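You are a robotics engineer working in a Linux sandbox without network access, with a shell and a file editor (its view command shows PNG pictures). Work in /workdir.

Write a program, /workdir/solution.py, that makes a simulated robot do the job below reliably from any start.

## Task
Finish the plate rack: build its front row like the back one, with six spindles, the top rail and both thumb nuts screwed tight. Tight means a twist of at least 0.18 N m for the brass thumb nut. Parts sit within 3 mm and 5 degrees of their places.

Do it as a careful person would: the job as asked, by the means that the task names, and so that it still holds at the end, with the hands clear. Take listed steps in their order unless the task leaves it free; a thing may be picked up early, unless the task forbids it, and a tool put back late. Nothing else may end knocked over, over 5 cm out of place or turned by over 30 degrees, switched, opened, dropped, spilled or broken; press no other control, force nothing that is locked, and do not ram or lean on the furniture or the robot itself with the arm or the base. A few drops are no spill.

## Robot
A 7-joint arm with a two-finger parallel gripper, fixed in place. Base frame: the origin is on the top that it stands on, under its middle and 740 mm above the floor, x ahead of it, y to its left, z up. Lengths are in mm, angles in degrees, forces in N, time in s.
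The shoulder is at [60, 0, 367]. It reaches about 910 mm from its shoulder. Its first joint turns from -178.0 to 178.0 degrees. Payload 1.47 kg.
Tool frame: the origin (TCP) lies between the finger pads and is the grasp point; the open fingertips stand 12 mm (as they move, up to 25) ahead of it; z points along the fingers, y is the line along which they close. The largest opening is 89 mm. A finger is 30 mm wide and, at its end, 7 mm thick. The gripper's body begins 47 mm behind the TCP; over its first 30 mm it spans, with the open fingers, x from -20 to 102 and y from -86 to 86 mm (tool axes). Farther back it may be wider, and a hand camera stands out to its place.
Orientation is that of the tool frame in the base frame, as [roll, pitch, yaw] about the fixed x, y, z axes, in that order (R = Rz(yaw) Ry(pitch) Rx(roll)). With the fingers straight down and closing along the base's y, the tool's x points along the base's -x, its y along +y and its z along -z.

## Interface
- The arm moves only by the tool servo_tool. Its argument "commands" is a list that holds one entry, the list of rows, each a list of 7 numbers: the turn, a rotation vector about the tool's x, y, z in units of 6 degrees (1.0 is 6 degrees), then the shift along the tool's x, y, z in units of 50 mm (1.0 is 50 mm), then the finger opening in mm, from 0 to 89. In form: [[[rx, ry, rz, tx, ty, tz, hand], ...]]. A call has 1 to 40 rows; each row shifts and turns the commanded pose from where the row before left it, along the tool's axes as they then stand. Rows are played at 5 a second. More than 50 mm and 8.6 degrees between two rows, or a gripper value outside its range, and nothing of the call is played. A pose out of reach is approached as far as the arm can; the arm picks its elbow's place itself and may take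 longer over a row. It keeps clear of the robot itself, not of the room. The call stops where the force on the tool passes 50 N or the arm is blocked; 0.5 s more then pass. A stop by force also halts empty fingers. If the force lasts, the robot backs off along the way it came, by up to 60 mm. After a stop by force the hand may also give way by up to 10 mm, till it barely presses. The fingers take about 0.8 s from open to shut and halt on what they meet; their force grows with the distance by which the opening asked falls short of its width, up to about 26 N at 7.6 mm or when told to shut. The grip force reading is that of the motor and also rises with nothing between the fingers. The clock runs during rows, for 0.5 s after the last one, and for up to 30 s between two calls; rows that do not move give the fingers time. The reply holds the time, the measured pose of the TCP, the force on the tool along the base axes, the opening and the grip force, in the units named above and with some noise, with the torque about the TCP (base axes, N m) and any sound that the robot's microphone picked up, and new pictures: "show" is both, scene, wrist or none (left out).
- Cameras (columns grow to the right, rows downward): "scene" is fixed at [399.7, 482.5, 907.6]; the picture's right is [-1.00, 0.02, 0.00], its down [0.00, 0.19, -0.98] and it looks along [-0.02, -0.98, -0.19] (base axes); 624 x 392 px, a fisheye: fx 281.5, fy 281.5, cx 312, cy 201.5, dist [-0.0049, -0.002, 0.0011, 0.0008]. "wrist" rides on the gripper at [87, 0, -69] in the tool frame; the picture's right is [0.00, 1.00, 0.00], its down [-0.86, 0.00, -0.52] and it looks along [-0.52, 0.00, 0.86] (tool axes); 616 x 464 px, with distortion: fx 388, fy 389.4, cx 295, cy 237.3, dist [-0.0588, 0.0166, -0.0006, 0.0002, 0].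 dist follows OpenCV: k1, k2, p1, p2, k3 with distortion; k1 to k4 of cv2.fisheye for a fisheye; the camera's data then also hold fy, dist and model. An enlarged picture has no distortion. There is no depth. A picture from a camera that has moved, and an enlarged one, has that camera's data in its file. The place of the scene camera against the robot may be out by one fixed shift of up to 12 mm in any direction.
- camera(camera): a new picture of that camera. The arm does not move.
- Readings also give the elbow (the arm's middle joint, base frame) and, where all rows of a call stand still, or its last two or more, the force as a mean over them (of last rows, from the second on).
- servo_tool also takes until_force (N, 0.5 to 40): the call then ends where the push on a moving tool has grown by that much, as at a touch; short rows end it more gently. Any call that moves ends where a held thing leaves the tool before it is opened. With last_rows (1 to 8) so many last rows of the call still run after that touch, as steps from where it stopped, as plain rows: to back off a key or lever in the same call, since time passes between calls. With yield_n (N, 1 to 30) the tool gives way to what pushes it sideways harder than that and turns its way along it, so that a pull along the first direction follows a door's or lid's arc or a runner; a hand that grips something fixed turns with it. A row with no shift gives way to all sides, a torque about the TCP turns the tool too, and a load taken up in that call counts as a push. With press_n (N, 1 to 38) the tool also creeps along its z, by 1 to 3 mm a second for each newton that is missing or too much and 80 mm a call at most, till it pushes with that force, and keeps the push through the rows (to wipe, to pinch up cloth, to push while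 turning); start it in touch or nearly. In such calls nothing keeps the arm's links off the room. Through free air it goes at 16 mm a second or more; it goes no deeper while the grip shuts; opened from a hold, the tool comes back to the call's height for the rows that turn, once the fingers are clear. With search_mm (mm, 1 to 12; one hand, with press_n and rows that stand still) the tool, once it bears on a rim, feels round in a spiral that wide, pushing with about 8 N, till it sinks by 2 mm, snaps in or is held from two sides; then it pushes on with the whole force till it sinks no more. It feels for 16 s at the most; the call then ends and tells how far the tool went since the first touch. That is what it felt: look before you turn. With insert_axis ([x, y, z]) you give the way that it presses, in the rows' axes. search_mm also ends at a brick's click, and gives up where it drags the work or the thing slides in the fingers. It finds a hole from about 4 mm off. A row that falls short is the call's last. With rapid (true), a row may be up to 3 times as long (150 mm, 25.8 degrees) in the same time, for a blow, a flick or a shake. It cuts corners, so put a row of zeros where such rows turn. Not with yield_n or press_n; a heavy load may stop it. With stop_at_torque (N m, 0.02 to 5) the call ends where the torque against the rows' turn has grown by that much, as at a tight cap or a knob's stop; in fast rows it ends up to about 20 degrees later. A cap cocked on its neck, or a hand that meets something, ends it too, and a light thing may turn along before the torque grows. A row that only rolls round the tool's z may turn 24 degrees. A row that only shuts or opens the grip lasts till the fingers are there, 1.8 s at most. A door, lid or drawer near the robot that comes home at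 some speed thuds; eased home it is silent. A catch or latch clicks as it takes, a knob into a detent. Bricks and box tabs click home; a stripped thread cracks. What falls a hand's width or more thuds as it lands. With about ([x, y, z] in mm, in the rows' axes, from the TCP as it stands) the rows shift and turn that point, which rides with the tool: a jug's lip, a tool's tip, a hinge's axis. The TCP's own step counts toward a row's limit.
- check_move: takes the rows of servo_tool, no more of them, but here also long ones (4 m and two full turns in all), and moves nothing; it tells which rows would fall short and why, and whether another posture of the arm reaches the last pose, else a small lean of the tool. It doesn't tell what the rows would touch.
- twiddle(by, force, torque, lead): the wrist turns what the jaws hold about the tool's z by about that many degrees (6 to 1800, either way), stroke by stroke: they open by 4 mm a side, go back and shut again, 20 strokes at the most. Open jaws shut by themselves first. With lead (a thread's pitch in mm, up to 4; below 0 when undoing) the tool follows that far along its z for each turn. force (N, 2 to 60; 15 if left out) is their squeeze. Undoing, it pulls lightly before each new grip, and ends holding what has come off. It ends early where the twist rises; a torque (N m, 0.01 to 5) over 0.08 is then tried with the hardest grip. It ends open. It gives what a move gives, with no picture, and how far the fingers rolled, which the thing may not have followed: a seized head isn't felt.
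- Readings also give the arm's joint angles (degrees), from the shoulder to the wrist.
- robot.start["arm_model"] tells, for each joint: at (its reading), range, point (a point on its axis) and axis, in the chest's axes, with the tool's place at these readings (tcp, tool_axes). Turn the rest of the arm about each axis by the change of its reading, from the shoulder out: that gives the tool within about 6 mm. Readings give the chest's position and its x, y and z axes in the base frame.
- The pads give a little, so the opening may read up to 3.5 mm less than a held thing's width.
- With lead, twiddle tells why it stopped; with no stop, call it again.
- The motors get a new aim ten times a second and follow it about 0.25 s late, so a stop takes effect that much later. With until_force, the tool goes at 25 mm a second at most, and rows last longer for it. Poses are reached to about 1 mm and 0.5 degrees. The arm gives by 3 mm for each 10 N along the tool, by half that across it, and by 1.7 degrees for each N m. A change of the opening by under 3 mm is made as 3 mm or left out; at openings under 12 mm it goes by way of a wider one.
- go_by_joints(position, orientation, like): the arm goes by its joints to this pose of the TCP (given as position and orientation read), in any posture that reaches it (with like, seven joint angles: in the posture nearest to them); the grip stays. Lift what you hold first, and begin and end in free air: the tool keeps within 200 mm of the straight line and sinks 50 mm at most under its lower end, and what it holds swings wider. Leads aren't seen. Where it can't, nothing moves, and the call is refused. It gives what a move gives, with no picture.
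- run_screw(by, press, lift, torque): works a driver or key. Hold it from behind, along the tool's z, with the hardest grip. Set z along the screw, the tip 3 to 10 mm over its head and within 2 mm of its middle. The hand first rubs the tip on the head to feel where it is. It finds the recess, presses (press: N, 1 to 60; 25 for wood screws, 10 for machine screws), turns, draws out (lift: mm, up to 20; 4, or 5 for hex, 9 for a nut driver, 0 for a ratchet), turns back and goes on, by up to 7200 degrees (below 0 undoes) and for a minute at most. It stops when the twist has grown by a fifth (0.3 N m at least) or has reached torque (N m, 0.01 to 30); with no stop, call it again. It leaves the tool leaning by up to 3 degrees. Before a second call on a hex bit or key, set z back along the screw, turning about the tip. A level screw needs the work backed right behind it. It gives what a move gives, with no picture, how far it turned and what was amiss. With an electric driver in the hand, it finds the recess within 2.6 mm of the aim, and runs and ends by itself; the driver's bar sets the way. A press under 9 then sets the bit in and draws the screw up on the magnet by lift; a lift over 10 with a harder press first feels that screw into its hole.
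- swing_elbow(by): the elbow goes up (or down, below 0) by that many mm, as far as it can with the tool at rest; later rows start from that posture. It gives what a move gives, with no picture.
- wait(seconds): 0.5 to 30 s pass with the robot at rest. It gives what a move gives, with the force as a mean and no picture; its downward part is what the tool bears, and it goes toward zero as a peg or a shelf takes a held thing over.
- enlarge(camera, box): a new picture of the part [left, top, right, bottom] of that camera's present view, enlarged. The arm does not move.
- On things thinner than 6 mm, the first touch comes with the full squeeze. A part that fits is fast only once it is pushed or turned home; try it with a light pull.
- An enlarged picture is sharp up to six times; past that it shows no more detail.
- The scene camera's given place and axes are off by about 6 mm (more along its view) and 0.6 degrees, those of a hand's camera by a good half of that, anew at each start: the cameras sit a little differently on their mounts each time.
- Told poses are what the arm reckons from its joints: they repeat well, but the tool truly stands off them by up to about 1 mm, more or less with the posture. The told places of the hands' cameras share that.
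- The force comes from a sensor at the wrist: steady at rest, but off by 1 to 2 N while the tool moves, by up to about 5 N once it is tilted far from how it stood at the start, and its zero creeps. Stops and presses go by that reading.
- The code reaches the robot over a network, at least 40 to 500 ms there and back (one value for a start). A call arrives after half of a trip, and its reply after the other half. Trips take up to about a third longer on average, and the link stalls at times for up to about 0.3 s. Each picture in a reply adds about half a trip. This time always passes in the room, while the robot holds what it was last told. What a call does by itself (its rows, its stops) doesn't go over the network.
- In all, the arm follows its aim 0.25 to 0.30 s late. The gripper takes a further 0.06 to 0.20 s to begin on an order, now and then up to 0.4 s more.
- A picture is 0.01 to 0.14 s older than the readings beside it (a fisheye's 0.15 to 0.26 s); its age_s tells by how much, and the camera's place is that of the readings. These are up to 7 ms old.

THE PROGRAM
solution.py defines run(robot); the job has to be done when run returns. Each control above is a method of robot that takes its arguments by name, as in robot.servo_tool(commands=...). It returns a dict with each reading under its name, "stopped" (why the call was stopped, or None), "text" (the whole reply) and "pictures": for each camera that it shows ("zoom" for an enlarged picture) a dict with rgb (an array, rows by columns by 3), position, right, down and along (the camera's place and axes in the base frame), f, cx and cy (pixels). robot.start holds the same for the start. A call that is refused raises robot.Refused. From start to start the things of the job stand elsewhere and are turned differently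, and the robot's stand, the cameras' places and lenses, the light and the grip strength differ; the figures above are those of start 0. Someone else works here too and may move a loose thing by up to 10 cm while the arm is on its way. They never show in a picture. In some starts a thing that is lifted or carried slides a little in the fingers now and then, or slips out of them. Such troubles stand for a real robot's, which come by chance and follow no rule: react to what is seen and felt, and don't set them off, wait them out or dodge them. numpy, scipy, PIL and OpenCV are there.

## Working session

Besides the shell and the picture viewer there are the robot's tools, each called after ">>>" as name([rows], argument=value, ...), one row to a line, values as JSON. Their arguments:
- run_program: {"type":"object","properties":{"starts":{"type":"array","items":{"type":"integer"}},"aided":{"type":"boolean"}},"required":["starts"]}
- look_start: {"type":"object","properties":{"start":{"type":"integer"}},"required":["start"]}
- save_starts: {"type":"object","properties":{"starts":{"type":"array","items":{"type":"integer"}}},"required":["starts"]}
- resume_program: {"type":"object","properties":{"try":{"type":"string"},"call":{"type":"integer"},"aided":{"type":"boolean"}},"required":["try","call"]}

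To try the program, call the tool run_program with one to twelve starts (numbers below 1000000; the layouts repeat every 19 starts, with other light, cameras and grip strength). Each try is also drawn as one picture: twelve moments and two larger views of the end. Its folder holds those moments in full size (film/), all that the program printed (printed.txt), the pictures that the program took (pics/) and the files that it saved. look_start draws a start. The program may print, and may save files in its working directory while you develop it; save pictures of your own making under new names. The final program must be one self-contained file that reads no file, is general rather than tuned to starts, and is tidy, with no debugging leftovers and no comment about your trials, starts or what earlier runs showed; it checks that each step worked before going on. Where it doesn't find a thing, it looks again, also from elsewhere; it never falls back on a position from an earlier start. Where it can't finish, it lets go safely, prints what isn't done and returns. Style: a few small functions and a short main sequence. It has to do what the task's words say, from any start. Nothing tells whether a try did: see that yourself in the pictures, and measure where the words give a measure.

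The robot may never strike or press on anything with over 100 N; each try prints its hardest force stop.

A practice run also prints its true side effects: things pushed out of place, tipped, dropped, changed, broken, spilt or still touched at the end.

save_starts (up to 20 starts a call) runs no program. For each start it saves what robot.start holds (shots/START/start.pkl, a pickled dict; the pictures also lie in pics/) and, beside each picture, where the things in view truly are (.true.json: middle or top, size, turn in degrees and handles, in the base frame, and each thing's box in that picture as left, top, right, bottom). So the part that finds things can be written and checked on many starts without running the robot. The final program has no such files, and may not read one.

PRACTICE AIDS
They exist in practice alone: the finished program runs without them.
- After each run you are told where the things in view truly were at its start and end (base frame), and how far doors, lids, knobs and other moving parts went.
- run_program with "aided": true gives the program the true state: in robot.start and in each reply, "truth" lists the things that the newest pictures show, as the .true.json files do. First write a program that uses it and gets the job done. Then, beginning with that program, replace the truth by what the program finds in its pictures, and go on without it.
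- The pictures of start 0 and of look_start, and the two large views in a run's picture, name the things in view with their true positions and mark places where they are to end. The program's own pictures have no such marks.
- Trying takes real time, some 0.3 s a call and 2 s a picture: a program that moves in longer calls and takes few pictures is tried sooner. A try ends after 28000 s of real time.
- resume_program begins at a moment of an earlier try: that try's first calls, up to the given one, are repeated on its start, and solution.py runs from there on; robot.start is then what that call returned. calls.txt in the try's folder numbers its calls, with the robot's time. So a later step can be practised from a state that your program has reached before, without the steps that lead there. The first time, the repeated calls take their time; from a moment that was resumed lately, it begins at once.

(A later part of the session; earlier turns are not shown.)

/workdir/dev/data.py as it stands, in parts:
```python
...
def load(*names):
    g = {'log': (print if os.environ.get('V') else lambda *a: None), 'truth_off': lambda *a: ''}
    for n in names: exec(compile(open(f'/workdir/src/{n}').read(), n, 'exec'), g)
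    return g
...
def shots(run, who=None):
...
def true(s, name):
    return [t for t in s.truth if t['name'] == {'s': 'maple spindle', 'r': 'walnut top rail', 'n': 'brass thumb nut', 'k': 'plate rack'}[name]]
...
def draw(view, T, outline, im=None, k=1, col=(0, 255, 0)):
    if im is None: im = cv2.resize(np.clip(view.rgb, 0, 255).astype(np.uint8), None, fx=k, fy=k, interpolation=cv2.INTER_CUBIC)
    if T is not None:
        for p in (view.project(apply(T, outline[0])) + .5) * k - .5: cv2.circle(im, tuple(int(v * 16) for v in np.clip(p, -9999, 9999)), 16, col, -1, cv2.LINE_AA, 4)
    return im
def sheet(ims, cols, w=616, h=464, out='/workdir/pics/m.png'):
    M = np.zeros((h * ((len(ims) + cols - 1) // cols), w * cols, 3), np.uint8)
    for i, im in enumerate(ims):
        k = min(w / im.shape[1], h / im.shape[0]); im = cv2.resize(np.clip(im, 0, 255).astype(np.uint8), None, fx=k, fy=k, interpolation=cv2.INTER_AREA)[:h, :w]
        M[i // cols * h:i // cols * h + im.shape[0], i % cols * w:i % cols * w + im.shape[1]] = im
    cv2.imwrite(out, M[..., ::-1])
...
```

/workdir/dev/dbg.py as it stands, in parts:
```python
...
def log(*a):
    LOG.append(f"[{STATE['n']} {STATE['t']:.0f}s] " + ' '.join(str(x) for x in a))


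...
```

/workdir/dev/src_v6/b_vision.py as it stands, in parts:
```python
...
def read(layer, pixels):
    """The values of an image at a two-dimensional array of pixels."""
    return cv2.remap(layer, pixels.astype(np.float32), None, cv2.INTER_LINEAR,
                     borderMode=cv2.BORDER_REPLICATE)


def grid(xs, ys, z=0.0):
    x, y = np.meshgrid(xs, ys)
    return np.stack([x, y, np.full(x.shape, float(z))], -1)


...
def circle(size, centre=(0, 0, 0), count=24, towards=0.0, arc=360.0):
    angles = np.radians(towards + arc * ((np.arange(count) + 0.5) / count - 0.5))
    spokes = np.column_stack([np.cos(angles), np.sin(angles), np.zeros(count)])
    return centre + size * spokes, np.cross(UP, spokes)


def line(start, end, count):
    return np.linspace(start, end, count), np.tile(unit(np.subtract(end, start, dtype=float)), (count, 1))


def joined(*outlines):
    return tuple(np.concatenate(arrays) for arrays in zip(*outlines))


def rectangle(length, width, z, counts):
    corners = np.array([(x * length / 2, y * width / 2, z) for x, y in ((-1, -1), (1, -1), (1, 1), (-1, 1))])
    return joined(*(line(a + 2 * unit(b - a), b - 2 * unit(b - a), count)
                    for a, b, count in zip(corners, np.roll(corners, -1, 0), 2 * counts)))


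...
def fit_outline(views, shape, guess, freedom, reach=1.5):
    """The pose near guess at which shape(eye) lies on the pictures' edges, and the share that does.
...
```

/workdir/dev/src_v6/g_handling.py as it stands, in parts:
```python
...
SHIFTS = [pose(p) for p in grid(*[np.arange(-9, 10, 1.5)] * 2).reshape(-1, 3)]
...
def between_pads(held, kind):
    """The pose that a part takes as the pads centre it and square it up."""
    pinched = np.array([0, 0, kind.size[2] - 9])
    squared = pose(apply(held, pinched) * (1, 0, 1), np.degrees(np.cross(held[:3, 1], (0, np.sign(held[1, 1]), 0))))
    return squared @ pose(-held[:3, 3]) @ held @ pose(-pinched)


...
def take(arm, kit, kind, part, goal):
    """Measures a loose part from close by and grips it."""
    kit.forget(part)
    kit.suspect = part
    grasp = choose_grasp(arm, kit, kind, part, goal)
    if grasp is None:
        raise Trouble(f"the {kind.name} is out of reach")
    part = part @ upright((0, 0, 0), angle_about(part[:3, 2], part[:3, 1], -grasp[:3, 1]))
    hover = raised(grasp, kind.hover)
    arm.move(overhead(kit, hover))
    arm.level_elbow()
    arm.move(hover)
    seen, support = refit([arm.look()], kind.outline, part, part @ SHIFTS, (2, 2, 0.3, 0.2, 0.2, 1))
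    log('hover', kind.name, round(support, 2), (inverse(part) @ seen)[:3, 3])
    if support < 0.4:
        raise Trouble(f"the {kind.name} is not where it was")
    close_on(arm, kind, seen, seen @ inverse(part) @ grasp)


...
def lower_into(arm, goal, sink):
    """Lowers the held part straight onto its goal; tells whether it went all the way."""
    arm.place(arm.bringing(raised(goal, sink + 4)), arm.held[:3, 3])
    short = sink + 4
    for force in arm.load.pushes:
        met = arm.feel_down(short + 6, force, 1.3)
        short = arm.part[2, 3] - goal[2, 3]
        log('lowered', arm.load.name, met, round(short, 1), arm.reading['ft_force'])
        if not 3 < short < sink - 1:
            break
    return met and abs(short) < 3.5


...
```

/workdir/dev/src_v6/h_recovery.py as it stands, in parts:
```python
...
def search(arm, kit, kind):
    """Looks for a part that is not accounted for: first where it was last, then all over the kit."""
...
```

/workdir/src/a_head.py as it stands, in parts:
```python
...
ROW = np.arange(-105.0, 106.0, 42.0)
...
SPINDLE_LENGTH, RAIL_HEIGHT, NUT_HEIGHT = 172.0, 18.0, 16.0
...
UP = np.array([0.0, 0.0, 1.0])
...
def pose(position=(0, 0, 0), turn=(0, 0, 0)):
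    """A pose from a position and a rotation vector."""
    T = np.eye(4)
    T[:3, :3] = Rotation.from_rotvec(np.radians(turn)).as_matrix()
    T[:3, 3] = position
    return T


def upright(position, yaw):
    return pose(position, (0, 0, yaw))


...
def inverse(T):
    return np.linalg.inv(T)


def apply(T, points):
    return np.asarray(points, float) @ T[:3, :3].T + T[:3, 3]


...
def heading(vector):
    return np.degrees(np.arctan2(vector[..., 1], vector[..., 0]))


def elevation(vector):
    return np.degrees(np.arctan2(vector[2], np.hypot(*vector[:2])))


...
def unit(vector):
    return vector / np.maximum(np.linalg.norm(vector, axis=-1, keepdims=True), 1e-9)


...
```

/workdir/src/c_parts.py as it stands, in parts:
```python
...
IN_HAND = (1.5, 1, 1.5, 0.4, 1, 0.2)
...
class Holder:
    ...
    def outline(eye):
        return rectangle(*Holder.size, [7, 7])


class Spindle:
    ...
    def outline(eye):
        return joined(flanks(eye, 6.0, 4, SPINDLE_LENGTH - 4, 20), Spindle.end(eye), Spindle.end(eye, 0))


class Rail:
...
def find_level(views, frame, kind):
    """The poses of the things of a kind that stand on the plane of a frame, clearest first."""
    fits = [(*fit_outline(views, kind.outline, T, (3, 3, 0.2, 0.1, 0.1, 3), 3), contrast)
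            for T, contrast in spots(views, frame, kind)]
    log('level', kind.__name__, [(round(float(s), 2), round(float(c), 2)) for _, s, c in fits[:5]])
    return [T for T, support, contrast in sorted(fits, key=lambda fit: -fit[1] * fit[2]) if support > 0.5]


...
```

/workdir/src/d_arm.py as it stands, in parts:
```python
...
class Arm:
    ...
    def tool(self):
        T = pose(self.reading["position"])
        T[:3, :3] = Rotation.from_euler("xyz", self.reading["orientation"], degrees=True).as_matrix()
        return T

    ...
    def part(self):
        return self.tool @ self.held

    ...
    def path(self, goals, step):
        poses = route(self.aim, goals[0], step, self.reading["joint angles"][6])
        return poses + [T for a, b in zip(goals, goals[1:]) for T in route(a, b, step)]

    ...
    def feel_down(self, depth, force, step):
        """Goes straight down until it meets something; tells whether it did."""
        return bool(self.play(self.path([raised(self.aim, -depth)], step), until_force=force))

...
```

```bash
cd /workdir; for r in 035_start134 035_start125 031_start100; do echo $r; grep -E 'top rail|TROUBLE|recheck [0-9]' runs/$r/log.txt | cut -c1-170 | head -28; done
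```

```text
035_start134
[236 344s] recheck 6 0.03 [ 0.2  0.1 -0. ] [ 0.  0. -0.]
[237 344s] option top rail 0 0.45 r 663.0 lean 0.0 roll -0.0 at [ 0.  0. -7.] span 589.0 [  0.  59. -83.]
[240 351s] hover top rail 0.76 [-1.1  0.2  0.1]
[247 365s] held top rail 0.7 [-0.1  0.2  0. ] [-0.   0.2  0.1] true-seen [-0.6  1.8  1.2] tilt 0
[253 376s] lowered top rail True 27.4 [-1.0, -0.3, -1.3]
[254 382s] lowered top rail False -0.8 [-5.5, -3.2, 7.0]
[257 386s] held top rail 0.69 [-0.4 -0.1  0. ] [-0.   0.4  0. ] true-seen [-0.7  2.3  1.5] tilt 0
[259 393s] lowered top rail True 9.9 [0.5, -2.1, -2.0]
[260 397s] lowered top rail False -1.2 [-1.1, -3.7, 4.8]
[263 401s] held top rail 0.7 [-0.1  0.   0. ] [-0.   0.7  0.1] true-seen [-0.8  1.3  1.3] tilt 0
[266 407s] lowered top rail True 27.9 [-0.8, -1.4, -0.2]
[267 414s] lowered top rail True -1.2 [-1.6, -3.0, 0.3]
[270 418s] confirm top rail 0.5 [ 0.2  1.  -0.3] true-seen [0.2 1.5 0.5] tilt 0
[273 425s] recheck 6 0.03 [ 1. -1.  0.] [0.  0.  0.2]
[301 699s] recheck 6 0.03 [0.2 0.5 0. ] [ 0.   0.  -0.1]
[335 920s] recheck 6 0.03 [0.1 0.3 0. ] [0.  0.  0.1]
035_start125
[251 344s] recheck 5 0.05 [-0.1  0.3  0. ] [0.  0.  0.1]
[252 344s] option top rail 0 0.39 r 420.0 lean -12.0 roll 0.0 at [ 0. -0. -4.] span 396.0 [-11.  32. -19.]
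[255 350s] hover top rail 0.74 [-0.5 -0.1 -0. ]
[265 369s] held top rail 0.65 [-0.5  0.1  0. ] [-0.   0.1  0.1] true-seen [-0.1  0.4 -0.5] tilt 0
[268 375s] lowered top rail True 28.4 [-0.8, 0.3, 0.4]
[269 377s] lowered top rail True 27.9 [-1.8, 0.9, 0.6]
[270 380s] lowered top rail True 26.7 [-1.3, 0.2, -0.9]
[273 383s] held top rail 0.67 [-0.1 -0.1  0. ] [ 0. -0.  0.] true-seen [-0.3 -0.1  0.5] tilt 1
[275 387s] lowered top rail True 28.2 [-0.8, 0.0, -0.2]
[276 389s] lowered top rail True 27.8 [-1.6, 0.7, 0.1]
[277 392s] lowered top rail True 27.0 [-1.0, 0.3, -0.8]
[280 395s] held top rail 0.66 [0. 0. 0.] [ 0.   0.1 -0. ] true-seen [-0.3 -0.2 -0.3] tilt 0
[285 404s] lowered top rail True 28.9 [-1.1, 0.3, 0.1]
[286 405s] lowered top rail True 28.5 [-1.4, 0.8, 1.1]
[287 408s] lowered top rail True 27.9 [-2.5, 0.8, 0.3]
[290 411s] held top rail 0.66 [-0.6 -0.1  0. ] [ 0.  -0.2  0. ] true-seen [0.7 0.1 0.7] tilt 1
[292 416s] lowered top rail True 28.0 [-1.1, 0.5, 0.5]
[293 422s] lowered top rail False -0.7 [-3.7, 2.0, 8.1]
[296 425s] held top rail 0.65 [-0.4  0.   0. ] [0.  0.9 0. ] true-seen [0.4 0.2 0.9] tilt 0
[302 440s] lowered top rail True -0.7 [-0.7, 0.3, 0.6]
[305 443s] confirm top rail 0.58 [ 0.1 -0.2 -0.3] true-seen [-0.3 -0.3 -0. ] tilt 0
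[308 449s] recheck 5 0.04 [-0.2 -0.2  0. ] [ 0.  0. -0.]
[342 653s] recheck 5 0.05 [-0.3 -0.1  0. ] [ 0.   0.  -0.1]
[372 854s] recheck 5 0.05 [ 0.3 -0.4  0. ] [ 0.   0.  -0.2]
031_start100
[184 235s] TROUBLE the spindle does not sit in its place [ 26. -64. 226.] [('rail', [1.0, -156.0, 19.0], 0, 0), ('nut', [-239.0, -150.0, 8.0], 0, 0), ('nut', [241.0, -151
[187 239s] recheck 8 0.06 [-0.   0.1  0. ] [ 0.  0. -0.]
[395 527s] recheck 6 0.03 [-0.2 -0.3 -0. ] [0.  0.  0.1]
[397 530s] option top rail 0 0.39 r 390.0 lean -12.0 roll -0.0 at [ 0. -0. -4.] span 368.0 [-10.  29. -16.]
[400 535s] hover top rail 0.78 [-1.   0.  -0.1]
[406 548s] DROP top rail [-20. -98. 238.]
[407 550s] TROUBLE the fingers are empty [ -7. -60. 233.] [('rail', [-24.0, -136.0, 19.0], 0, 0), ('nut', [-239.0, -150.0, 8.0], 0, 0), ('nut', [241.0, -151.0, 8.0], 0, 0
[411 557s] recheck 5 0.01 [ 0.3  0.1 -0. ] [ 0.  0. -0.]
[413 559s] recheck 5 0.02 [ 0.   0.1 -0. ] [ 0.  0. -0.]
[428 576s] search top rail [ -7. -60.   0.] 4 [[-25.0, -135.0, 25.0], [-26.0, -134.0, 33.0], [-56.0, -136.0, 25.0], [-26.0, -137.0, 17.0]]
[444 605s] fallen top rail 0.83 0.83 tilt 0.2 true-seen [-0.7  1.2  0.2] tilt 0
[446 611s] option top rail 0 2.37 r 420.0 lean -12.0 roll 5.0 at [ 0. -1.  2.] span 390.0 [-18.  32.  -8.]
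[450 619s] hover top rail 0.78 [-0.  -0.2 -0.2]
[457 632s] held top rail 0.63 [-2.7  0.1  0. ] [-0.   0.8 -0. ] true-seen [2.8 0.8 2.1] tilt 0
[459 637s] lowered top rail True 27.3 [-0.7, 0.8, -0.5]
[460 639s] lowered top rail True 27.0 [-3.5, 1.2, 1.1]
[461 641s] lowered top rail True 26.2 [0.1, 0.5, -1.8]
[464 644s] held top rail 0.28 [0. 0. 0.] [ 0.  -0.5  0. ] true-seen [2.1 0.1 2.6] tilt 1
[470 654s] lowered top rail True 25.2 [-1.6, 0.8, -0.8]
[471 660s] lowered top rail False -3.0 [-2.5, 2.8, 8.7]
[474 663s] held top rail 0.46 [ 1.2 -0.3  0. ] [ 0.  -1.4  0.1] true-seen [1.3 1.3 3. ] tilt 0
[479 672s] lowered top rail True 26.0 [-0.8, 0.9, 0.1]
[480 673s] lowered top rail True 25.7 [-0.6, 1.0, 0.1]
[481 676s] lowered top rail True 25.3 [-1.1, 1.2, 0.6]
[484 678s] held top rail 0.41 [-0.3  0.1  0. ] [-0.  -1.7  0.1] true-seen [1.2 1.  3. ] tilt 1
[486 688s] lowered top rail True -3.3 [0.1, 0.6, 0.0]
[489 691s] confirm top rail 0.55 [ 1.  -0.  -0.4] true-seen [-0.2  0.6  0.2] tilt 0
[493 698s] recheck 6 0.03 [-0.3 -0.3 -0. ] [ 0.   0.  -0.1]
```

```bash
cd /workdir; export OMP_NUM_THREADS=1; cat > dev/t60.py <<'E'
import sys; sys.path.insert(0,'/workdir/dev')
from data import *
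import re
def part_outline(which):
    def f(eye):
        e=[]
        if 'L' in which: e+=[line((-163,s*14,18),(163,s*14,18),34) for s in (-1,1)]
        if 'E' in which: e+=[line((s*165,-12,18),(s*165,12,18),8) for s in (-1,1)]
        for top in grid(ROW,0,RAIL_HEIGHT)[0]:
            sl=elevation(eye-top)
            if 'O' in which and sl>20: e+=[circle(8.4,top,12)]
            if 'n' in which and sl>20: e+=[circle(8.4,top,6,heading(eye-top),100)]
            if 'f' in which and sl>20: e+=[circle(8.4,top,6,heading(top-eye),100)]
            if 'I' in which and sl>30: e+=[circle(6.4,top-2*UP,12,heading(top-eye),360 if sl>55 else 170)]
        return joined(*e)
    return f
ims=[];R=[]
for run in sorted(glob.glob('/workdir/runs/03[05]*')):
    D=pickle.load(open(run+'/calls.pkl','rb')); C={c['n']:c for c in D['calls']}
    S=[s for s in shots(run,['take']) if 'put_on_top' in s.who]
    if not S or abs(S[0].r['opening']-35)>3: continue
    s=S[0]; part=C[s.n]['kit']['suspect']; v=s.load()
    if part[:3,0]@s.tool[:3,0]<0: part=part@upright((0,0,0),180)
    t=true(s,'r')[0]; out=[]
    for w in ('LEOI','LE','LO','Ln','Lf','LI'):
        T,sh=fit_outline([v],part_outline(w),part,(2,2,0.05,0.05,0.05,1),2.0); out.append((inverse(part)@T)[0,3])
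    tx=apply(inverse(part),t['centre'])
    R.append(out+[tx[0],tx[2]-9]); print(run[-12:],round(np.degrees(np.arcsin(s.tool[2,0]))),np.round(R[-1],1))
    if len(ims)<2: ims.append(draw(v,part,Rail.outline(apply(inverse(part),v.eye)),k=3)[0:1300,600:1250])
print(np.mean(R,0),np.std(R,0))
sheet(ims,2,w=650,h=1300)
E
rm -f pics/m.png; python dev/t60.py
```

```text
/030_start11 -12 [-0.9 -1.5 -1.  -1.5  3.3 -0.9 -0.5  2.6]
s/030_start3 -12 [-1.  -2.3 -1.3 -2.   3.3 -0.9  0.   1.2]
/030_start33 -12 [ 0.  -1.  -0.4 -0.9  0.   0.1  1.4  1.3]
/030_start46 -24 [-0.1 -0.6 -0.6 -0.8  4.3  0.1 -0.3  0.1]
/030_start47 -12 [-0.1 -0.3 -0.2 -0.8  4.1 -0.   0.4  0.4]
/030_start53 0 [-0.8 -0.3 -0.9 -2.  -0.8 -0.8  0.2 -0. ]
035_start123 -12 [-0.8 -1.3 -1.  -1.7  3.5 -0.7 -0.2  0.9]
035_start124 -12 [-1.3 -1.  -1.4 -1.6  2.8 -1.3 -0.4  1.5]
035_start125 -12 [-0.5 -0.5 -0.9 -1.4  3.8 -0.4 -1.5  0.3]
035_start126 0 [ 0.1 -0.2 -0.  -1.3  0.2  0.2  0.9  0.8]
035_start127 -12 [-0.9 -1.6 -1.2 -1.7  3.4 -0.9 -0.6  0.3]
035_start128 -12 [-1.3 -1.3 -1.4 -1.6  2.9 -1.2 -0.3  1.2]
035_start129 0 [-0.4 -0.4 -0.5 -1.7 -0.3 -0.3  0.4  1.2]
035_start130 -12 [ 0.1 -1.1 -0.2 -0.7  0.2  0.2  0.8  0.7]
035_start131 -12 [-0.3 -0.7 -0.5 -1.1 -0.2 -0.2  0.6  0.7]
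035_start133 0 [ 0.3  0.4  0.1 -1.1  0.3  0.4  0.3 -0.3]
035_start134 0 [-1.1 -1.9 -1.2 -2.5 -1.1 -1.1  0.5  0.9]
[-0.52 -0.91 -0.74 -1.44  1.75 -0.46  0.1   0.82] [0.52 0.67 0.48 0.49 1.9  0.53 0.66 0.66]
```

View /workdir/pics/m.png

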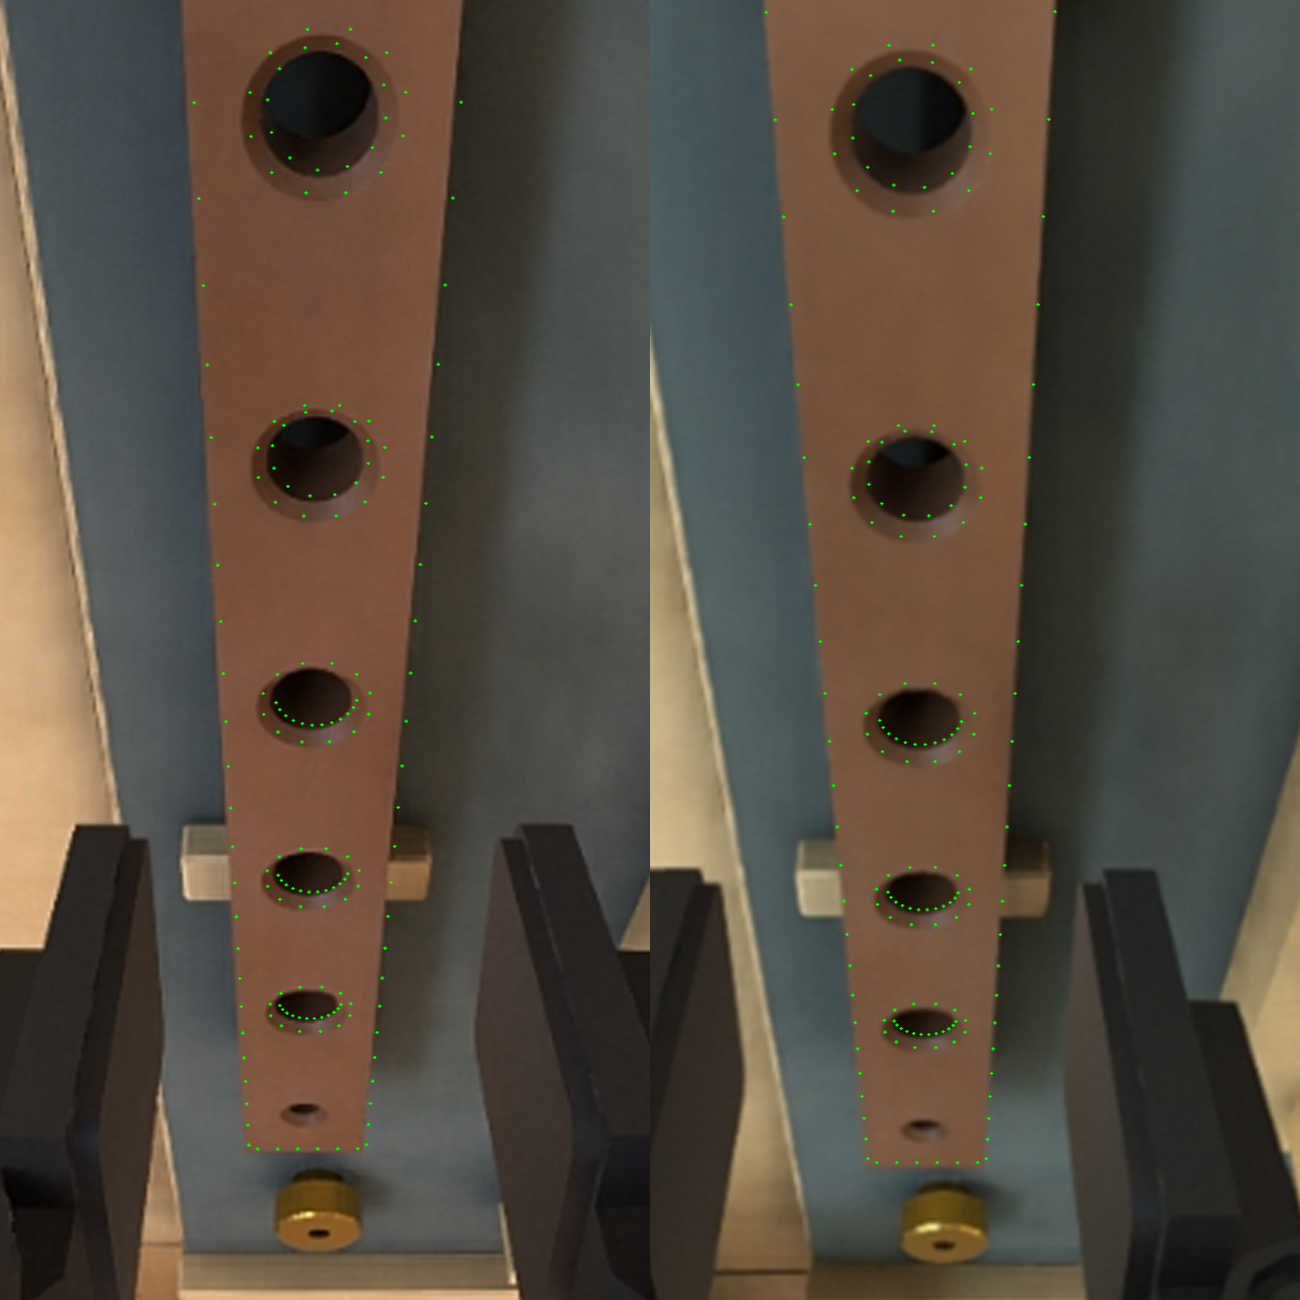

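```bash
cd /workdir; export OMP_NUM_THREADS=1; cat > dev/t61.py <<'E'
import sys; sys.path.insert(0,'/workdir/dev')
from data import *
import re
def tool_of(r):
    T=pose(r['position']); T[:3,:3]=Rotation.from_euler('xyz',r['orientation'],degrees=True).as_matrix(); return T
def inner(eye):
    e=[rectangle(*Rail.size,[34,6])]
    for top in grid(ROW,0,RAIL_HEIGHT)[0]:
        sl=elevation(eye-top)
        if sl>20: e+=[circle(6.4,top-2*UP,12,heading(top-eye),360 if sl>55 else 170)]
    return joined(*e)
R=[]
for run in sorted(glob.glob('/workdir/runs/02[2-9]*')+glob.glob('/workdir/runs/03[05]*')):
    try: D=pickle.load(open(run+'/calls.pkl','rb')); L=open(run+'/log.txt').read()
    except Exception: continue
    C={c['n']:c for c in D['calls']}
    S=[s for s in shots(run,['take']) if 'put_on_top' in s.who]
    m=re.search(r'\[(\d+) \d+s\] held top rail',L)
    if not S or not m or abs(S[0].r['opening']-35)>3 or 'suspect' not in C[S[0].n]['kit']: continue
    s=S[0]; part=C[s.n]['kit']['suspect']; rack=C[s.n]['kit']['rack']; v=s.load()
    if part[:3,0]@s.tool[:3,0]<0: part=part@upright((0,0,0),180)
    n=int(m.group(1)); h=[x for x in shots(run,['measure_held']) if x.n==n][0]; hv=h.load()
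    g=tool_of([c for c in D['calls'] if s.n<c['n']<n and 'grip' in c['who']][0]['r'])
    tr=[t for c in D['calls'] if c['n']<=n for t in (c['r'].get('truth') or []) if t['name']=='plate rack'][-1]
    rerr=np.array(tr['centre'])-apply(rack,(0,0,97)); ex=unit(h.tool[:3,0]*(1,1,0)); t=true(h,'r')[0]
    def err(T): return (t['centre']-apply(T,UP*9)-rerr)@ex
    level=upright((*part[:2,3],rack[2,3]+10),heading(part[:3,0])); out=[]; zs=[]
    for start,free in ((part,(2,2,.3,.2,.2,1)),(level,(2,2,.01,.01,.01,1)),(level,(2,2,1.5,.01,.01,1))):
        T,_=fit_outline([v],Rail.outline,start,free,2.0); zs.append(T[2,3]-level[2,3])
        G_=h.tool@between_pads(inverse(g)@T,Rail); out.append(err(G_))
        out.append(err(fit_outline([hv],Rail.outline,G_,np.multiply(IN_HAND,(1,1,.02,1,1,1)))[0]))
    for shape in (Rail.outline,inner):
        F=fit_outline([hv],shape,G_,IN_HAND)[0]; out.append(err(F)); zs.append(F[2,3]-G_[2,3])
    low=[float(x) for x in re.findall(r'lowered top rail \w+ (-?[\d.]+)',L)]
    R.append(out+zs); print(run[-12:],round(np.degrees(np.arcsin(s.tool[2,0]))),np.round(out,1),np.round(zs,1),len(low))
print(np.mean(R,0),'\n',np.std(R,0))
E
python dev/t61.py
```

```text
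/030_start11 -12 [1.3 2.1 0.9 1.1 1.1 1.5 1.2 1.1] [-0.6 -0.  -0.2  0.2  0.2] 10
s/030_start3 -12 [0.7 1.2 0.5 0.6 0.6 1.  0.8 0.7] [-0.4 -0.  -0.2  0.1  0.1] 10
/030_start33 -12 [-0.3 -1.  -0.7 -1.2 -0.5 -1.1 -0.7 -1. ] [-0.5 -0.  -0.2 -2.  -0. ] 1
/030_start46 -24 [0.6 0.1 0.8 0.3 0.6 0.1 0.6 0.7] [ 0.2  0.   0.2 -0.3 -0.4] 2
/030_start47 -12 [ 0.3  0.2  0.1 -0.2  0.1 -0.2 -0.1 -0.2] [-0.3  0.   0.  -0.1 -0.1] 2
/030_start53 0 [0.7 0.9 0.4 0.4 0.8 1.  0.7 0.7] [-0.5 -0.  -0.7  0.3  0.3] 1
035_start123 -12 [ 0.2  0.8 -0.1  0.2  0.1  0.5  0.2  0.2] [-0.4 -0.  -0.2  0.2  0.1] 10
035_start124 -12 [-0.1  0.1 -0.3 -0.3 -0.   0.3 -0.2 -0.2] [-0.2 -0.  -0.4  0.3  0.3] 1
035_start125 -12 [0.8 1.3 0.2 0.3 0.8 1.5 0.9 0.9] [-0.7 -0.  -0.8  0.4  0.3] 12
035_start126 0 [-0.9 -0.6 -1.2 -1.1 -1.  -0.8 -0.9 -1. ] [-0.6 -0.  -0.3  0.1  0.1] 1
035_start127 -12 [ 0.  -0.2 -0.3 -0.3  0.  -0.3  1.1  1.1] [-0.4 -0.  -0.4 -1.2 -0.7] 1
035_start128 -12 [1.  1.  0.6 0.2 1.2 1.2 0.7 0.6] [-0.5 -0.  -0.7  0.3  0.3] 2
035_start129 0 [0.8 1.  0.5 0.5 0.8 0.9 0.7 0.8] [-0.5 -0.  -0.4  0.1  0.1] 1
035_start130 -12 [ 0.4  0.6  0.1 -0.1  0.1 -0.2 -0.  -0.1] [-0.4  0.   0.1 -0.1 -0.1] 1
035_start131 -12 [ 0.2  0.5 -0.3 -0.3  0.1  0.4  0.2  0.1] [-0.6 -0.  -0.5  0.1  0.1] 2
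035_start133 0 [-0.6 -0.5 -0.9 -1.1 -0.6 -0.6 -0.7 -0.7] [-0.6 -0.  -0.5  0.1  0.1] 1
035_start134 0 [1.5 1.5 1.1 0.9 1.3 1.3 1.3 1.2] [-0.6 -0.  -0.4  0.  -0. ] 6
[ 0.39  0.52  0.09 -0.    0.32  0.38  0.34  0.29 -0.45 -0.   -0.34 -0.07  0.04] 
 [0.62 0.79 0.63 0.65 0.64 0.8  0.67 0.71 0.2  0.   0.25 0.6  0.26]
```

```bash
cd /workdir; export OMP_NUM_THREADS=1; python - <<'E'
def sub(f,a,b):
    s=open(f).read(); assert s.count(a)==1,(f,a,s.count(a)); open(f,'w').write(s.replace(a,b))
sub('src/c_parts.py','(3, 3, 0.2, 0.1, 0.1, 3), 3)','(3, 3, 0.02, 0.02, 0.02, 3), 3)')
sub('src/g_handling.py','''part @ SHIFTS, (2, 2, 0.3, 0.2, 0.2, 1))
    log('hover\'''','''part @ SHIFTS, (2, 2, 0.02, 0.2, 0.05, 1))
    log('hover\'''')
sub('src/g_handling.py','arm.feel_down(short + 6, force, 1.3)','arm.feel_down(short + 1 + force, force, 1.3)')
sub('src/g_handling.py','if not 3 < short < sink - 1:','if not 3 < short < sink - force / 3:')
E
dev/build.sh; grep -h 'hover spindle' runs/035*/log.txt | awk '{print $5, $6,$7,$8,$9}' | head -12;  grep -h 'hover thumb' runs/035*/log.txt | cut -d' ' -f6- | head -8; grep -h 'lowered spindle' runs/03[05]*/log.txt | awk '{printf "%s ", $6} END {print ""}'; grep -h 'lowered thumb' runs/03[05]*/log.txt | awk '{printf "%s ", $7} END {print ""}'
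```

```text
1665 solution.py
0.55 [-1.5 0.1 0. ]
0.62 [-0.7 0. 0.1] 
0.63 [-1.7 0.2 0. ]
0.62 [-0.8 0.2 0.1] 
0.56 [-0.7 -0.1 0.1] 
0.58 [-0.7 0. 0.1] 
0.62 [-1.7 -0.5 -0. ]
0.67 [-2. -0.3 -0. ]
0.79 [-1.5 -0.2 0. ]
0.66 [-0.6 -0.2 0. ]
0.66 [-0.6 -0.3 0. ]
0.67 [-0.7 -0.2 0.1] 
0.91 [ 0.1 -0.3  0.1]
0.91 [-0.2 -0.3  0.1]
0.88 [-0.2 -0.5  0.1]
0.89 [-0.4 -0.3  0.1]
0.96 [ 0.1  0.5 -0.1]
0.85 [ 0.  -0.4  0.1]
0.93 [ 0.4 -0.2  0.1]
0.94 [-0.3  0.1  0. ]
-0.3 -0.0 0.2 -0.1 0.1 -0.1 -0.4 -0.2 -0.4 0.2 0.1 0.7 -0.1 -1.1 0.2 -0.1 -0.2 -0.4 0.8 -0.5 0.4 0.4 0.1 -0.2 0.3 -0.2 -0.0 0.7 -0.2 -0.1 -0.0 -1.2 -1.1 -0.4 -1.0 -1.6 -1.0 -1.6 -1.0 -0.2 0.1 0.6 -0.3 0.1 -0.1 -0.4 -0.5 0.9 0.2 0.0 -0.0 -0.0 -0.1 0.4 0.2 0.3 0.0 -1.0 -0.6 -0.4 -0.7 -0.9 -0.5 0.2 0.0 0.5 -0.6 -0.6 -0.2 -0.6 -0.6 0.7 0.0 -0.0 0.0 -0.7 -0.5 -0.3 -0.6 -0.7 -0.3 -0.3 -0.4 -0.5 0.1 -0.9 -0.3 0.6 -0.2 0.1 -0.1 -0.4 -0.5 0.3 0.1 0.2 -0.0 -0.0 0.2 -1.6 -0.8 -0.7 14.5 -1.8 -1.7 -1.3 -1.0 -0.3 -0.5 -0.3 -0.1 0.3 -0.2 
0.0 -0.1 0.3 5.5 0.1 0.1 5.0 -0.2 0.2 0.6 1.0 0.7 -0.0 0.4 -0.2 0.2 4.9 0.1 0.1 1.3 -0.1 0.3 -0.0 -0.2 -0.2 9.0 4.7 0.1 2.0 -0.1 0.8 5.2 -0.2 0.1 3.7 2.9 2.2 1.0 5.1 -0.3 -0.1 0.3 0.2 -0.0 -0.0 1.6 
```

>>> run_program(starts=[132,122,116,130,134,125], aided=true)

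```text
start 132: the program ran to its end; ended at 960 s after 401 calls; force stops 0; side effects: none; picture: runs/042_start132/film.png
truly, at the start (base frame, mm): plate rack middle [344.0, 158.0, 111.0], turned -89.0 degrees; maple spindle middle [266.0, 398.0, 100.0], turned -89.0 degrees; maple spindle middle [336.0, 398.0, 100.0], turned -89.0 degrees; maple spindle middle [406.0, 399.0, 100.0], turned -89.0 degrees; maple spindle middle [271.0, -82.0, 100.0], turned -89.0 degrees; maple spindle middle [341.0, -82.0, 100.0], turned -89.0 degrees; maple spindle middle [411.0, -81.0, 100.0], turned -89.0 degrees; walnut top rail middle [189.0, 157.0, 33.0], turned -89.0 degrees; brass thumb nut middle [198.0, 412.0, 22.0], turned 54.0 degrees; brass thumb nut middle [196.0, -83.0, 22.0], turned -89.0 degrees; plate rack kit board middle [309.0, 158.0, 19.0], turned -89.0 degrees; cup hinge middle [520.0, 535.0, 22.0], turned -94.0 degrees; cup hinge middle [570.0, 533.0, 22.0], turned -88.0 degrees
truly, at the end (base frame, mm): plate rack middle [348.0, 155.0, 111.0], turned -88.0 degrees; maple spindle middle [285.0, 215.0, 104.0], turned -103.0 degrees; maple spindle middle [287.0, 173.0, 104.0], turned -103.0 degrees; maple spindle middle [284.0, 257.0, 104.0], turned -87.0 degrees; maple spindle middle [290.0, 90.0, 104.0], turned -43.0 degrees; maple spindle middle [289.0, 132.0, 104.0], turned -43.0 degrees; maple spindle middle [292.0, 48.0, 104.0], turned -28.0 degrees; walnut top rail middle [288.0, 153.0, 183.0], turned -88.0 degrees; brass thumb nut middle [282.0, 299.0, 200.0], turned 22.0 degrees; brass thumb nut middle [293.0, 6.0, 200.0], turned -62.0 degrees; plate rack kit board middle [309.0, 158.0, 19.0], turned -89.0 degrees
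The front row is built and both thumb nuts are tight.
end 401 959.6

start 122: the program ran to its end; ended at 1004 s after 428 calls; force stops 0; side effects: none; picture: runs/042_start122/film.png
truly, at the start (base frame, mm): plate rack middle [350.0, 112.0, 111.0], turned -89.0 degrees; maple spindle middle [272.0, 351.0, 100.0], turned -89.0 degrees; maple spindle middle [342.0, 352.0, 100.0], turned -89.0 degrees; maple spindle middle [412.0, 353.0, 100.0], turned -89.0 degrees; maple spindle middle [279.0, -129.0, 100.0], turned -89.0 degrees; maple spindle middle [349.0, -128.0, 100.0], turned -89.0 degrees; maple spindle middle [419.0, -127.0, 100.0], turned -89.0 degrees; walnut top rail middle [195.0, 109.0, 33.0], turned -89.0 degrees; brass thumb nut middle [182.0, 330.0, 22.0], turned -5.0 degrees; brass thumb nut middle [204.0, -131.0, 22.0], turned -89.0 degrees; plate rack kit board middle [315.0, 111.0, 19.0], turned -89.0 degrees
truly, at the end (base frame, mm): plate rack middle [350.0, 110.0, 111.0], turned -89.0 degrees; maple spindle middle [289.0, 173.0, 104.0], turned -119.0 degrees; maple spindle middle [290.0, 131.0, 104.0], turned -105.0 degrees; maple spindle middle [289.0, 215.0, 104.0], turned -89.0 degrees; maple spindle middle [290.0, 47.0, 104.0], turned -27.0 degrees; maple spindle middle [290.0, 89.0, 104.0], turned -30.0 degrees; maple spindle middle [291.0, 5.0, 104.0], turned -33.0 degrees; walnut top rail middle [290.0, 109.0, 183.0], turned -89.0 degrees; brass thumb nut middle [288.0, 257.0, 200.0], turned -53.0 degrees; brass thumb nut middle [291.0, -37.0, 200.0], turned -58.0 degrees; plate rack kit board middle [315.0, 111.0, 19.0], turned -89.0 degrees
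Trouble: the fingers are empty.
The front row is built and both thumb nuts are tight.
end 428 1003.8

start 116: the program ran to its end; ended at 920 s after 382 calls; force stops 0; side effects: none; picture: runs/042_start116/film.png
truly, at the start (base frame, mm): plate rack middle [358.0, 155.0, 111.0], turned -92.0 degrees; maple spindle middle [292.0, 398.0, 100.0], turned -92.0 degrees; maple spindle middle [362.0, 395.0, 100.0], turned -92.0 degrees; maple spindle middle [432.0, 393.0, 100.0], turned -92.0 degrees; maple spindle middle [275.0, -82.0, 100.0], turned -92.0 degrees; maple spindle middle [344.0, -84.0, 100.0], turned -92.0 degrees; maple spindle middle [414.0, -87.0, 100.0], turned -92.0 degrees; walnut top rail middle [203.0, 161.0, 33.0], turned -92.0 degrees; brass thumb nut middle [217.0, 401.0, 22.0], turned -92.0 degrees; brass thumb nut middle [200.0, -79.0, 22.0], turned -92.0 degrees; bored cabinet door middle [275.0, 750.0, 10.0], turned -90.0 degrees
truly, at the end (base frame, mm): plate rack middle [357.0, 155.0, 111.0], turned -92.0 degrees; maple spindle middle [300.0, 221.0, 104.0], turned -107.0 degrees; maple spindle middle [298.0, 179.0, 104.0], turned -107.0 degrees; maple spindle middle [302.0, 263.0, 104.0], turned -92.0 degrees; maple spindle middle [295.0, 95.0, 104.0], turned -48.0 degrees; maple spindle middle [297.0, 137.0, 104.0], turned -48.0 degrees; maple spindle middle [293.0, 53.0, 104.0], turned -33.0 degrees; walnut top rail middle [298.0, 158.0, 183.0], turned -92.0 degrees; brass thumb nut middle [303.0, 305.0, 200.0], turned -109.0 degrees; brass thumb nut middle [291.0, 11.0, 200.0], turned -50.0 degrees; plate rack kit board middle [323.0, 157.0, 19.0], turned -92.0 degrees
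The front row is built and both thumb nuts are tight.
end 382 919.4

start 130: the program ran to its end; ended at 862 s after 355 calls; force stops 0; side effects: none; picture: runs/042_start130/film.png
truly, at the start (base frame, mm): plate rack middle [550.0, 68.0, 111.0], turned -135.0 degrees; maple spindle middle [665.0, 292.0, 100.0], turned -135.0 degrees; maple spindle middle [714.0, 243.0, 100.0], turned -135.0 degrees; maple spindle middle [764.0, 194.0, 100.0], turned -135.0 degrees; maple spindle middle [328.0, -50.0, 100.0], turned -135.0 degrees; maple spindle middle [378.0, -99.0, 100.0], turned -135.0 degrees; maple spindle middle [427.0, -148.0, 100.0], turned -135.0 degrees; walnut top rail middle [439.0, 177.0, 33.0], turned -135.0 degrees; brass thumb nut middle [611.0, 345.0, 22.0], turned -135.0 degrees; brass thumb nut middle [274.0, 3.0, 22.0], turned -135.0 degrees
truly, at the end (base frame, mm): plate rack middle [549.0, 68.0, 111.0], turned -134.0 degrees; maple spindle middle [551.0, 155.0, 104.0], turned -165.0 degrees; maple spindle middle [521.0, 125.0, 104.0], turned -164.0 degrees; maple spindle middle [580.0, 185.0, 104.0], turned -149.0 degrees; maple spindle middle [462.0, 65.0, 104.0], turned -120.0 degrees; maple spindle middle [492.0, 95.0, 104.0], turned -120.0 degrees; maple spindle middle [433.0, 35.0, 104.0], turned -104.0 degrees; walnut top rail middle [507.0, 110.0, 183.0], turned -134.0 degrees; brass thumb nut middle [610.0, 215.0, 200.0], turned -164.0 degrees; brass thumb nut middle [404.0, 5.0, 200.0], turned -101.0 degrees; plate rack kit board middle [525.0, 93.0, 19.0], turned -135.0 degrees
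The front row is built and both thumb nuts are tight.
end 355 861.7

start 134: the program ran to its end; ended at 2212 s after 1372 calls; force stops 1, the hardest at 60 N; side effects: none; picture: runs/042_start134/film.png
truly, at the start (base frame, mm): plate rack middle [562.0, 87.0, 231.0], turned 91.0 degrees; maple spindle middle [639.0, -152.0, 220.0], turned 91.0 degrees; maple spindle middle [569.0, -152.0, 220.0], turned 91.0 degrees; maple spindle middle [499.0, -153.0, 220.0], turned 91.0 degrees; maple spindle middle [635.0, 328.0, 220.0], turned 91.0 degrees; maple spindle middle [565.0, 327.0, 220.0], turned 91.0 degrees; maple spindle middle [495.0, 327.0, 220.0], turned 91.0 degrees; walnut top rail middle [717.0, 89.0, 153.0], turned 91.0 degrees; brass thumb nut middle [714.0, -151.0, 142.0], turned 91.0 degrees; brass thumb nut middle [710.0, 329.0, 142.0], turned 91.0 degrees; plate rack kit board middle [597.0, 88.0, 139.0], turned 91.0 degrees
truly, at the end (base frame, mm): plate rack middle [589.0, 75.0, 231.0], turned 87.0 degrees; maple spindle middle [646.0, 9.0, 224.0], turned 132.0 degrees; maple spindle middle [648.0, 51.0, 224.0], turned 132.0 degrees; maple spindle middle [644.0, -33.0, 224.0], turned 76.0 degrees; maple spindle middle [654.0, 135.0, 224.0], turned 99.0 degrees; maple spindle middle [650.0, 93.0, 224.0], turned 82.0 degrees; maple spindle middle [499.0, 328.0, 220.0], turned 59.0 degrees; walnut top rail middle [717.0, 89.0, 153.0], turned 91.0 degrees; brass thumb nut middle [714.0, -151.0, 142.0], turned 90.0 degrees; brass thumb nut middle [710.0, 329.0, 142.0], turned 90.0 degrees; plate rack kit board middle [597.0, 88.0, 139.0], turned 90.0 degrees
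Trouble: the spindle does not sit in its place.
Trouble: the spindle was not found.
Trouble: the spindle does not go into its place.
Trouble: the arm was stopped: stopped in row 2: the force on the tool passed its limit at 60 N (the readings are from after the stop); the commanded pose is now the measured one.
Trouble: the spindle does not go into its place.
Trouble: the spindle was not found.
Stopped, because 6 attempts failed. Not done: spindle 5, spindle 6, the top rail, putting on the first nut, tightening the first nut, putting on the second nut, tightening the second nut.
end 1372 2211.6

start 125: the program ran to its end; ended at 1356 s after 936 calls; force stops 1, the hardest at 54 N; side effects: none; picture: runs/042_start125/film.png
truly, at the start (base frame, mm): plate rack middle [427.0, -369.0, 111.0], turned 178.0 degrees; maple spindle middle [664.0, -275.0, 100.0], turned -178.0 degrees; maple spindle middle [667.0, -345.0, 100.0], turned -178.0 degrees; maple spindle middle [669.0, -415.0, 100.0], turned -178.0 degrees; maple spindle middle [184.0, -291.0, 100.0], turned -178.0 degrees; maple spindle middle [187.0, -361.0, 100.0], turned -178.0 degrees; maple spindle middle [189.0, -431.0, 100.0], turned -178.0 degrees; walnut top rail middle [422.0, -203.0, 33.0], turned -178.0 degrees; brass thumb nut middle [662.0, -200.0, 22.0], turned -178.0 degrees; plate rack kit board middle [426.0, -323.0, 19.0], turned -178.0 degrees
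truly, at the end (base frame, mm): plate rack middle [459.0, -327.0, 111.0], turned 175.0 degrees; maple spindle middle [664.0, -274.0, 100.0], turned -177.0 degrees; maple spindle middle [666.0, -344.0, 100.0], turned -175.0 degrees; maple spindle middle [486.0, -269.0, 104.0], turned 141.0 degrees; maple spindle middle [185.0, -291.0, 100.0], turned -178.0 degrees; maple spindle middle [187.0, -360.0, 100.0], turned -176.0 degrees; maple spindle middle [189.0, -431.0, 100.0], turned -175.0 degrees; walnut top rail middle [421.0, -203.0, 32.0], turned -178.0 degrees; brass thumb nut middle [662.0, -199.0, 22.0], turned -178.0 degrees; plate rack kit board middle [426.0, -323.0, 19.0], turned -178.0 degrees
Trouble: the spindle does not sit in its place.
Trouble: the spindle was not found.
Trouble: the spindle does not go into its place.
Trouble: the spindle does not go into its place.
Trouble: the spindle does not go into its place.
Trouble: the arm was stopped: stopped in row 3: the force on the tool passed its limit at 54 N (the readings are from after the stop); the commanded pose is now the measured one.
Stopped, because 6 attempts failed. Not done: spindle 3, spindle 2, spindle 1, spindle 4, spindle 5, spindle 6, the top rail, putting on the first nut, tightening the first nut, putting on the second nut, tightening the second nut.
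end 936 1355.8
```

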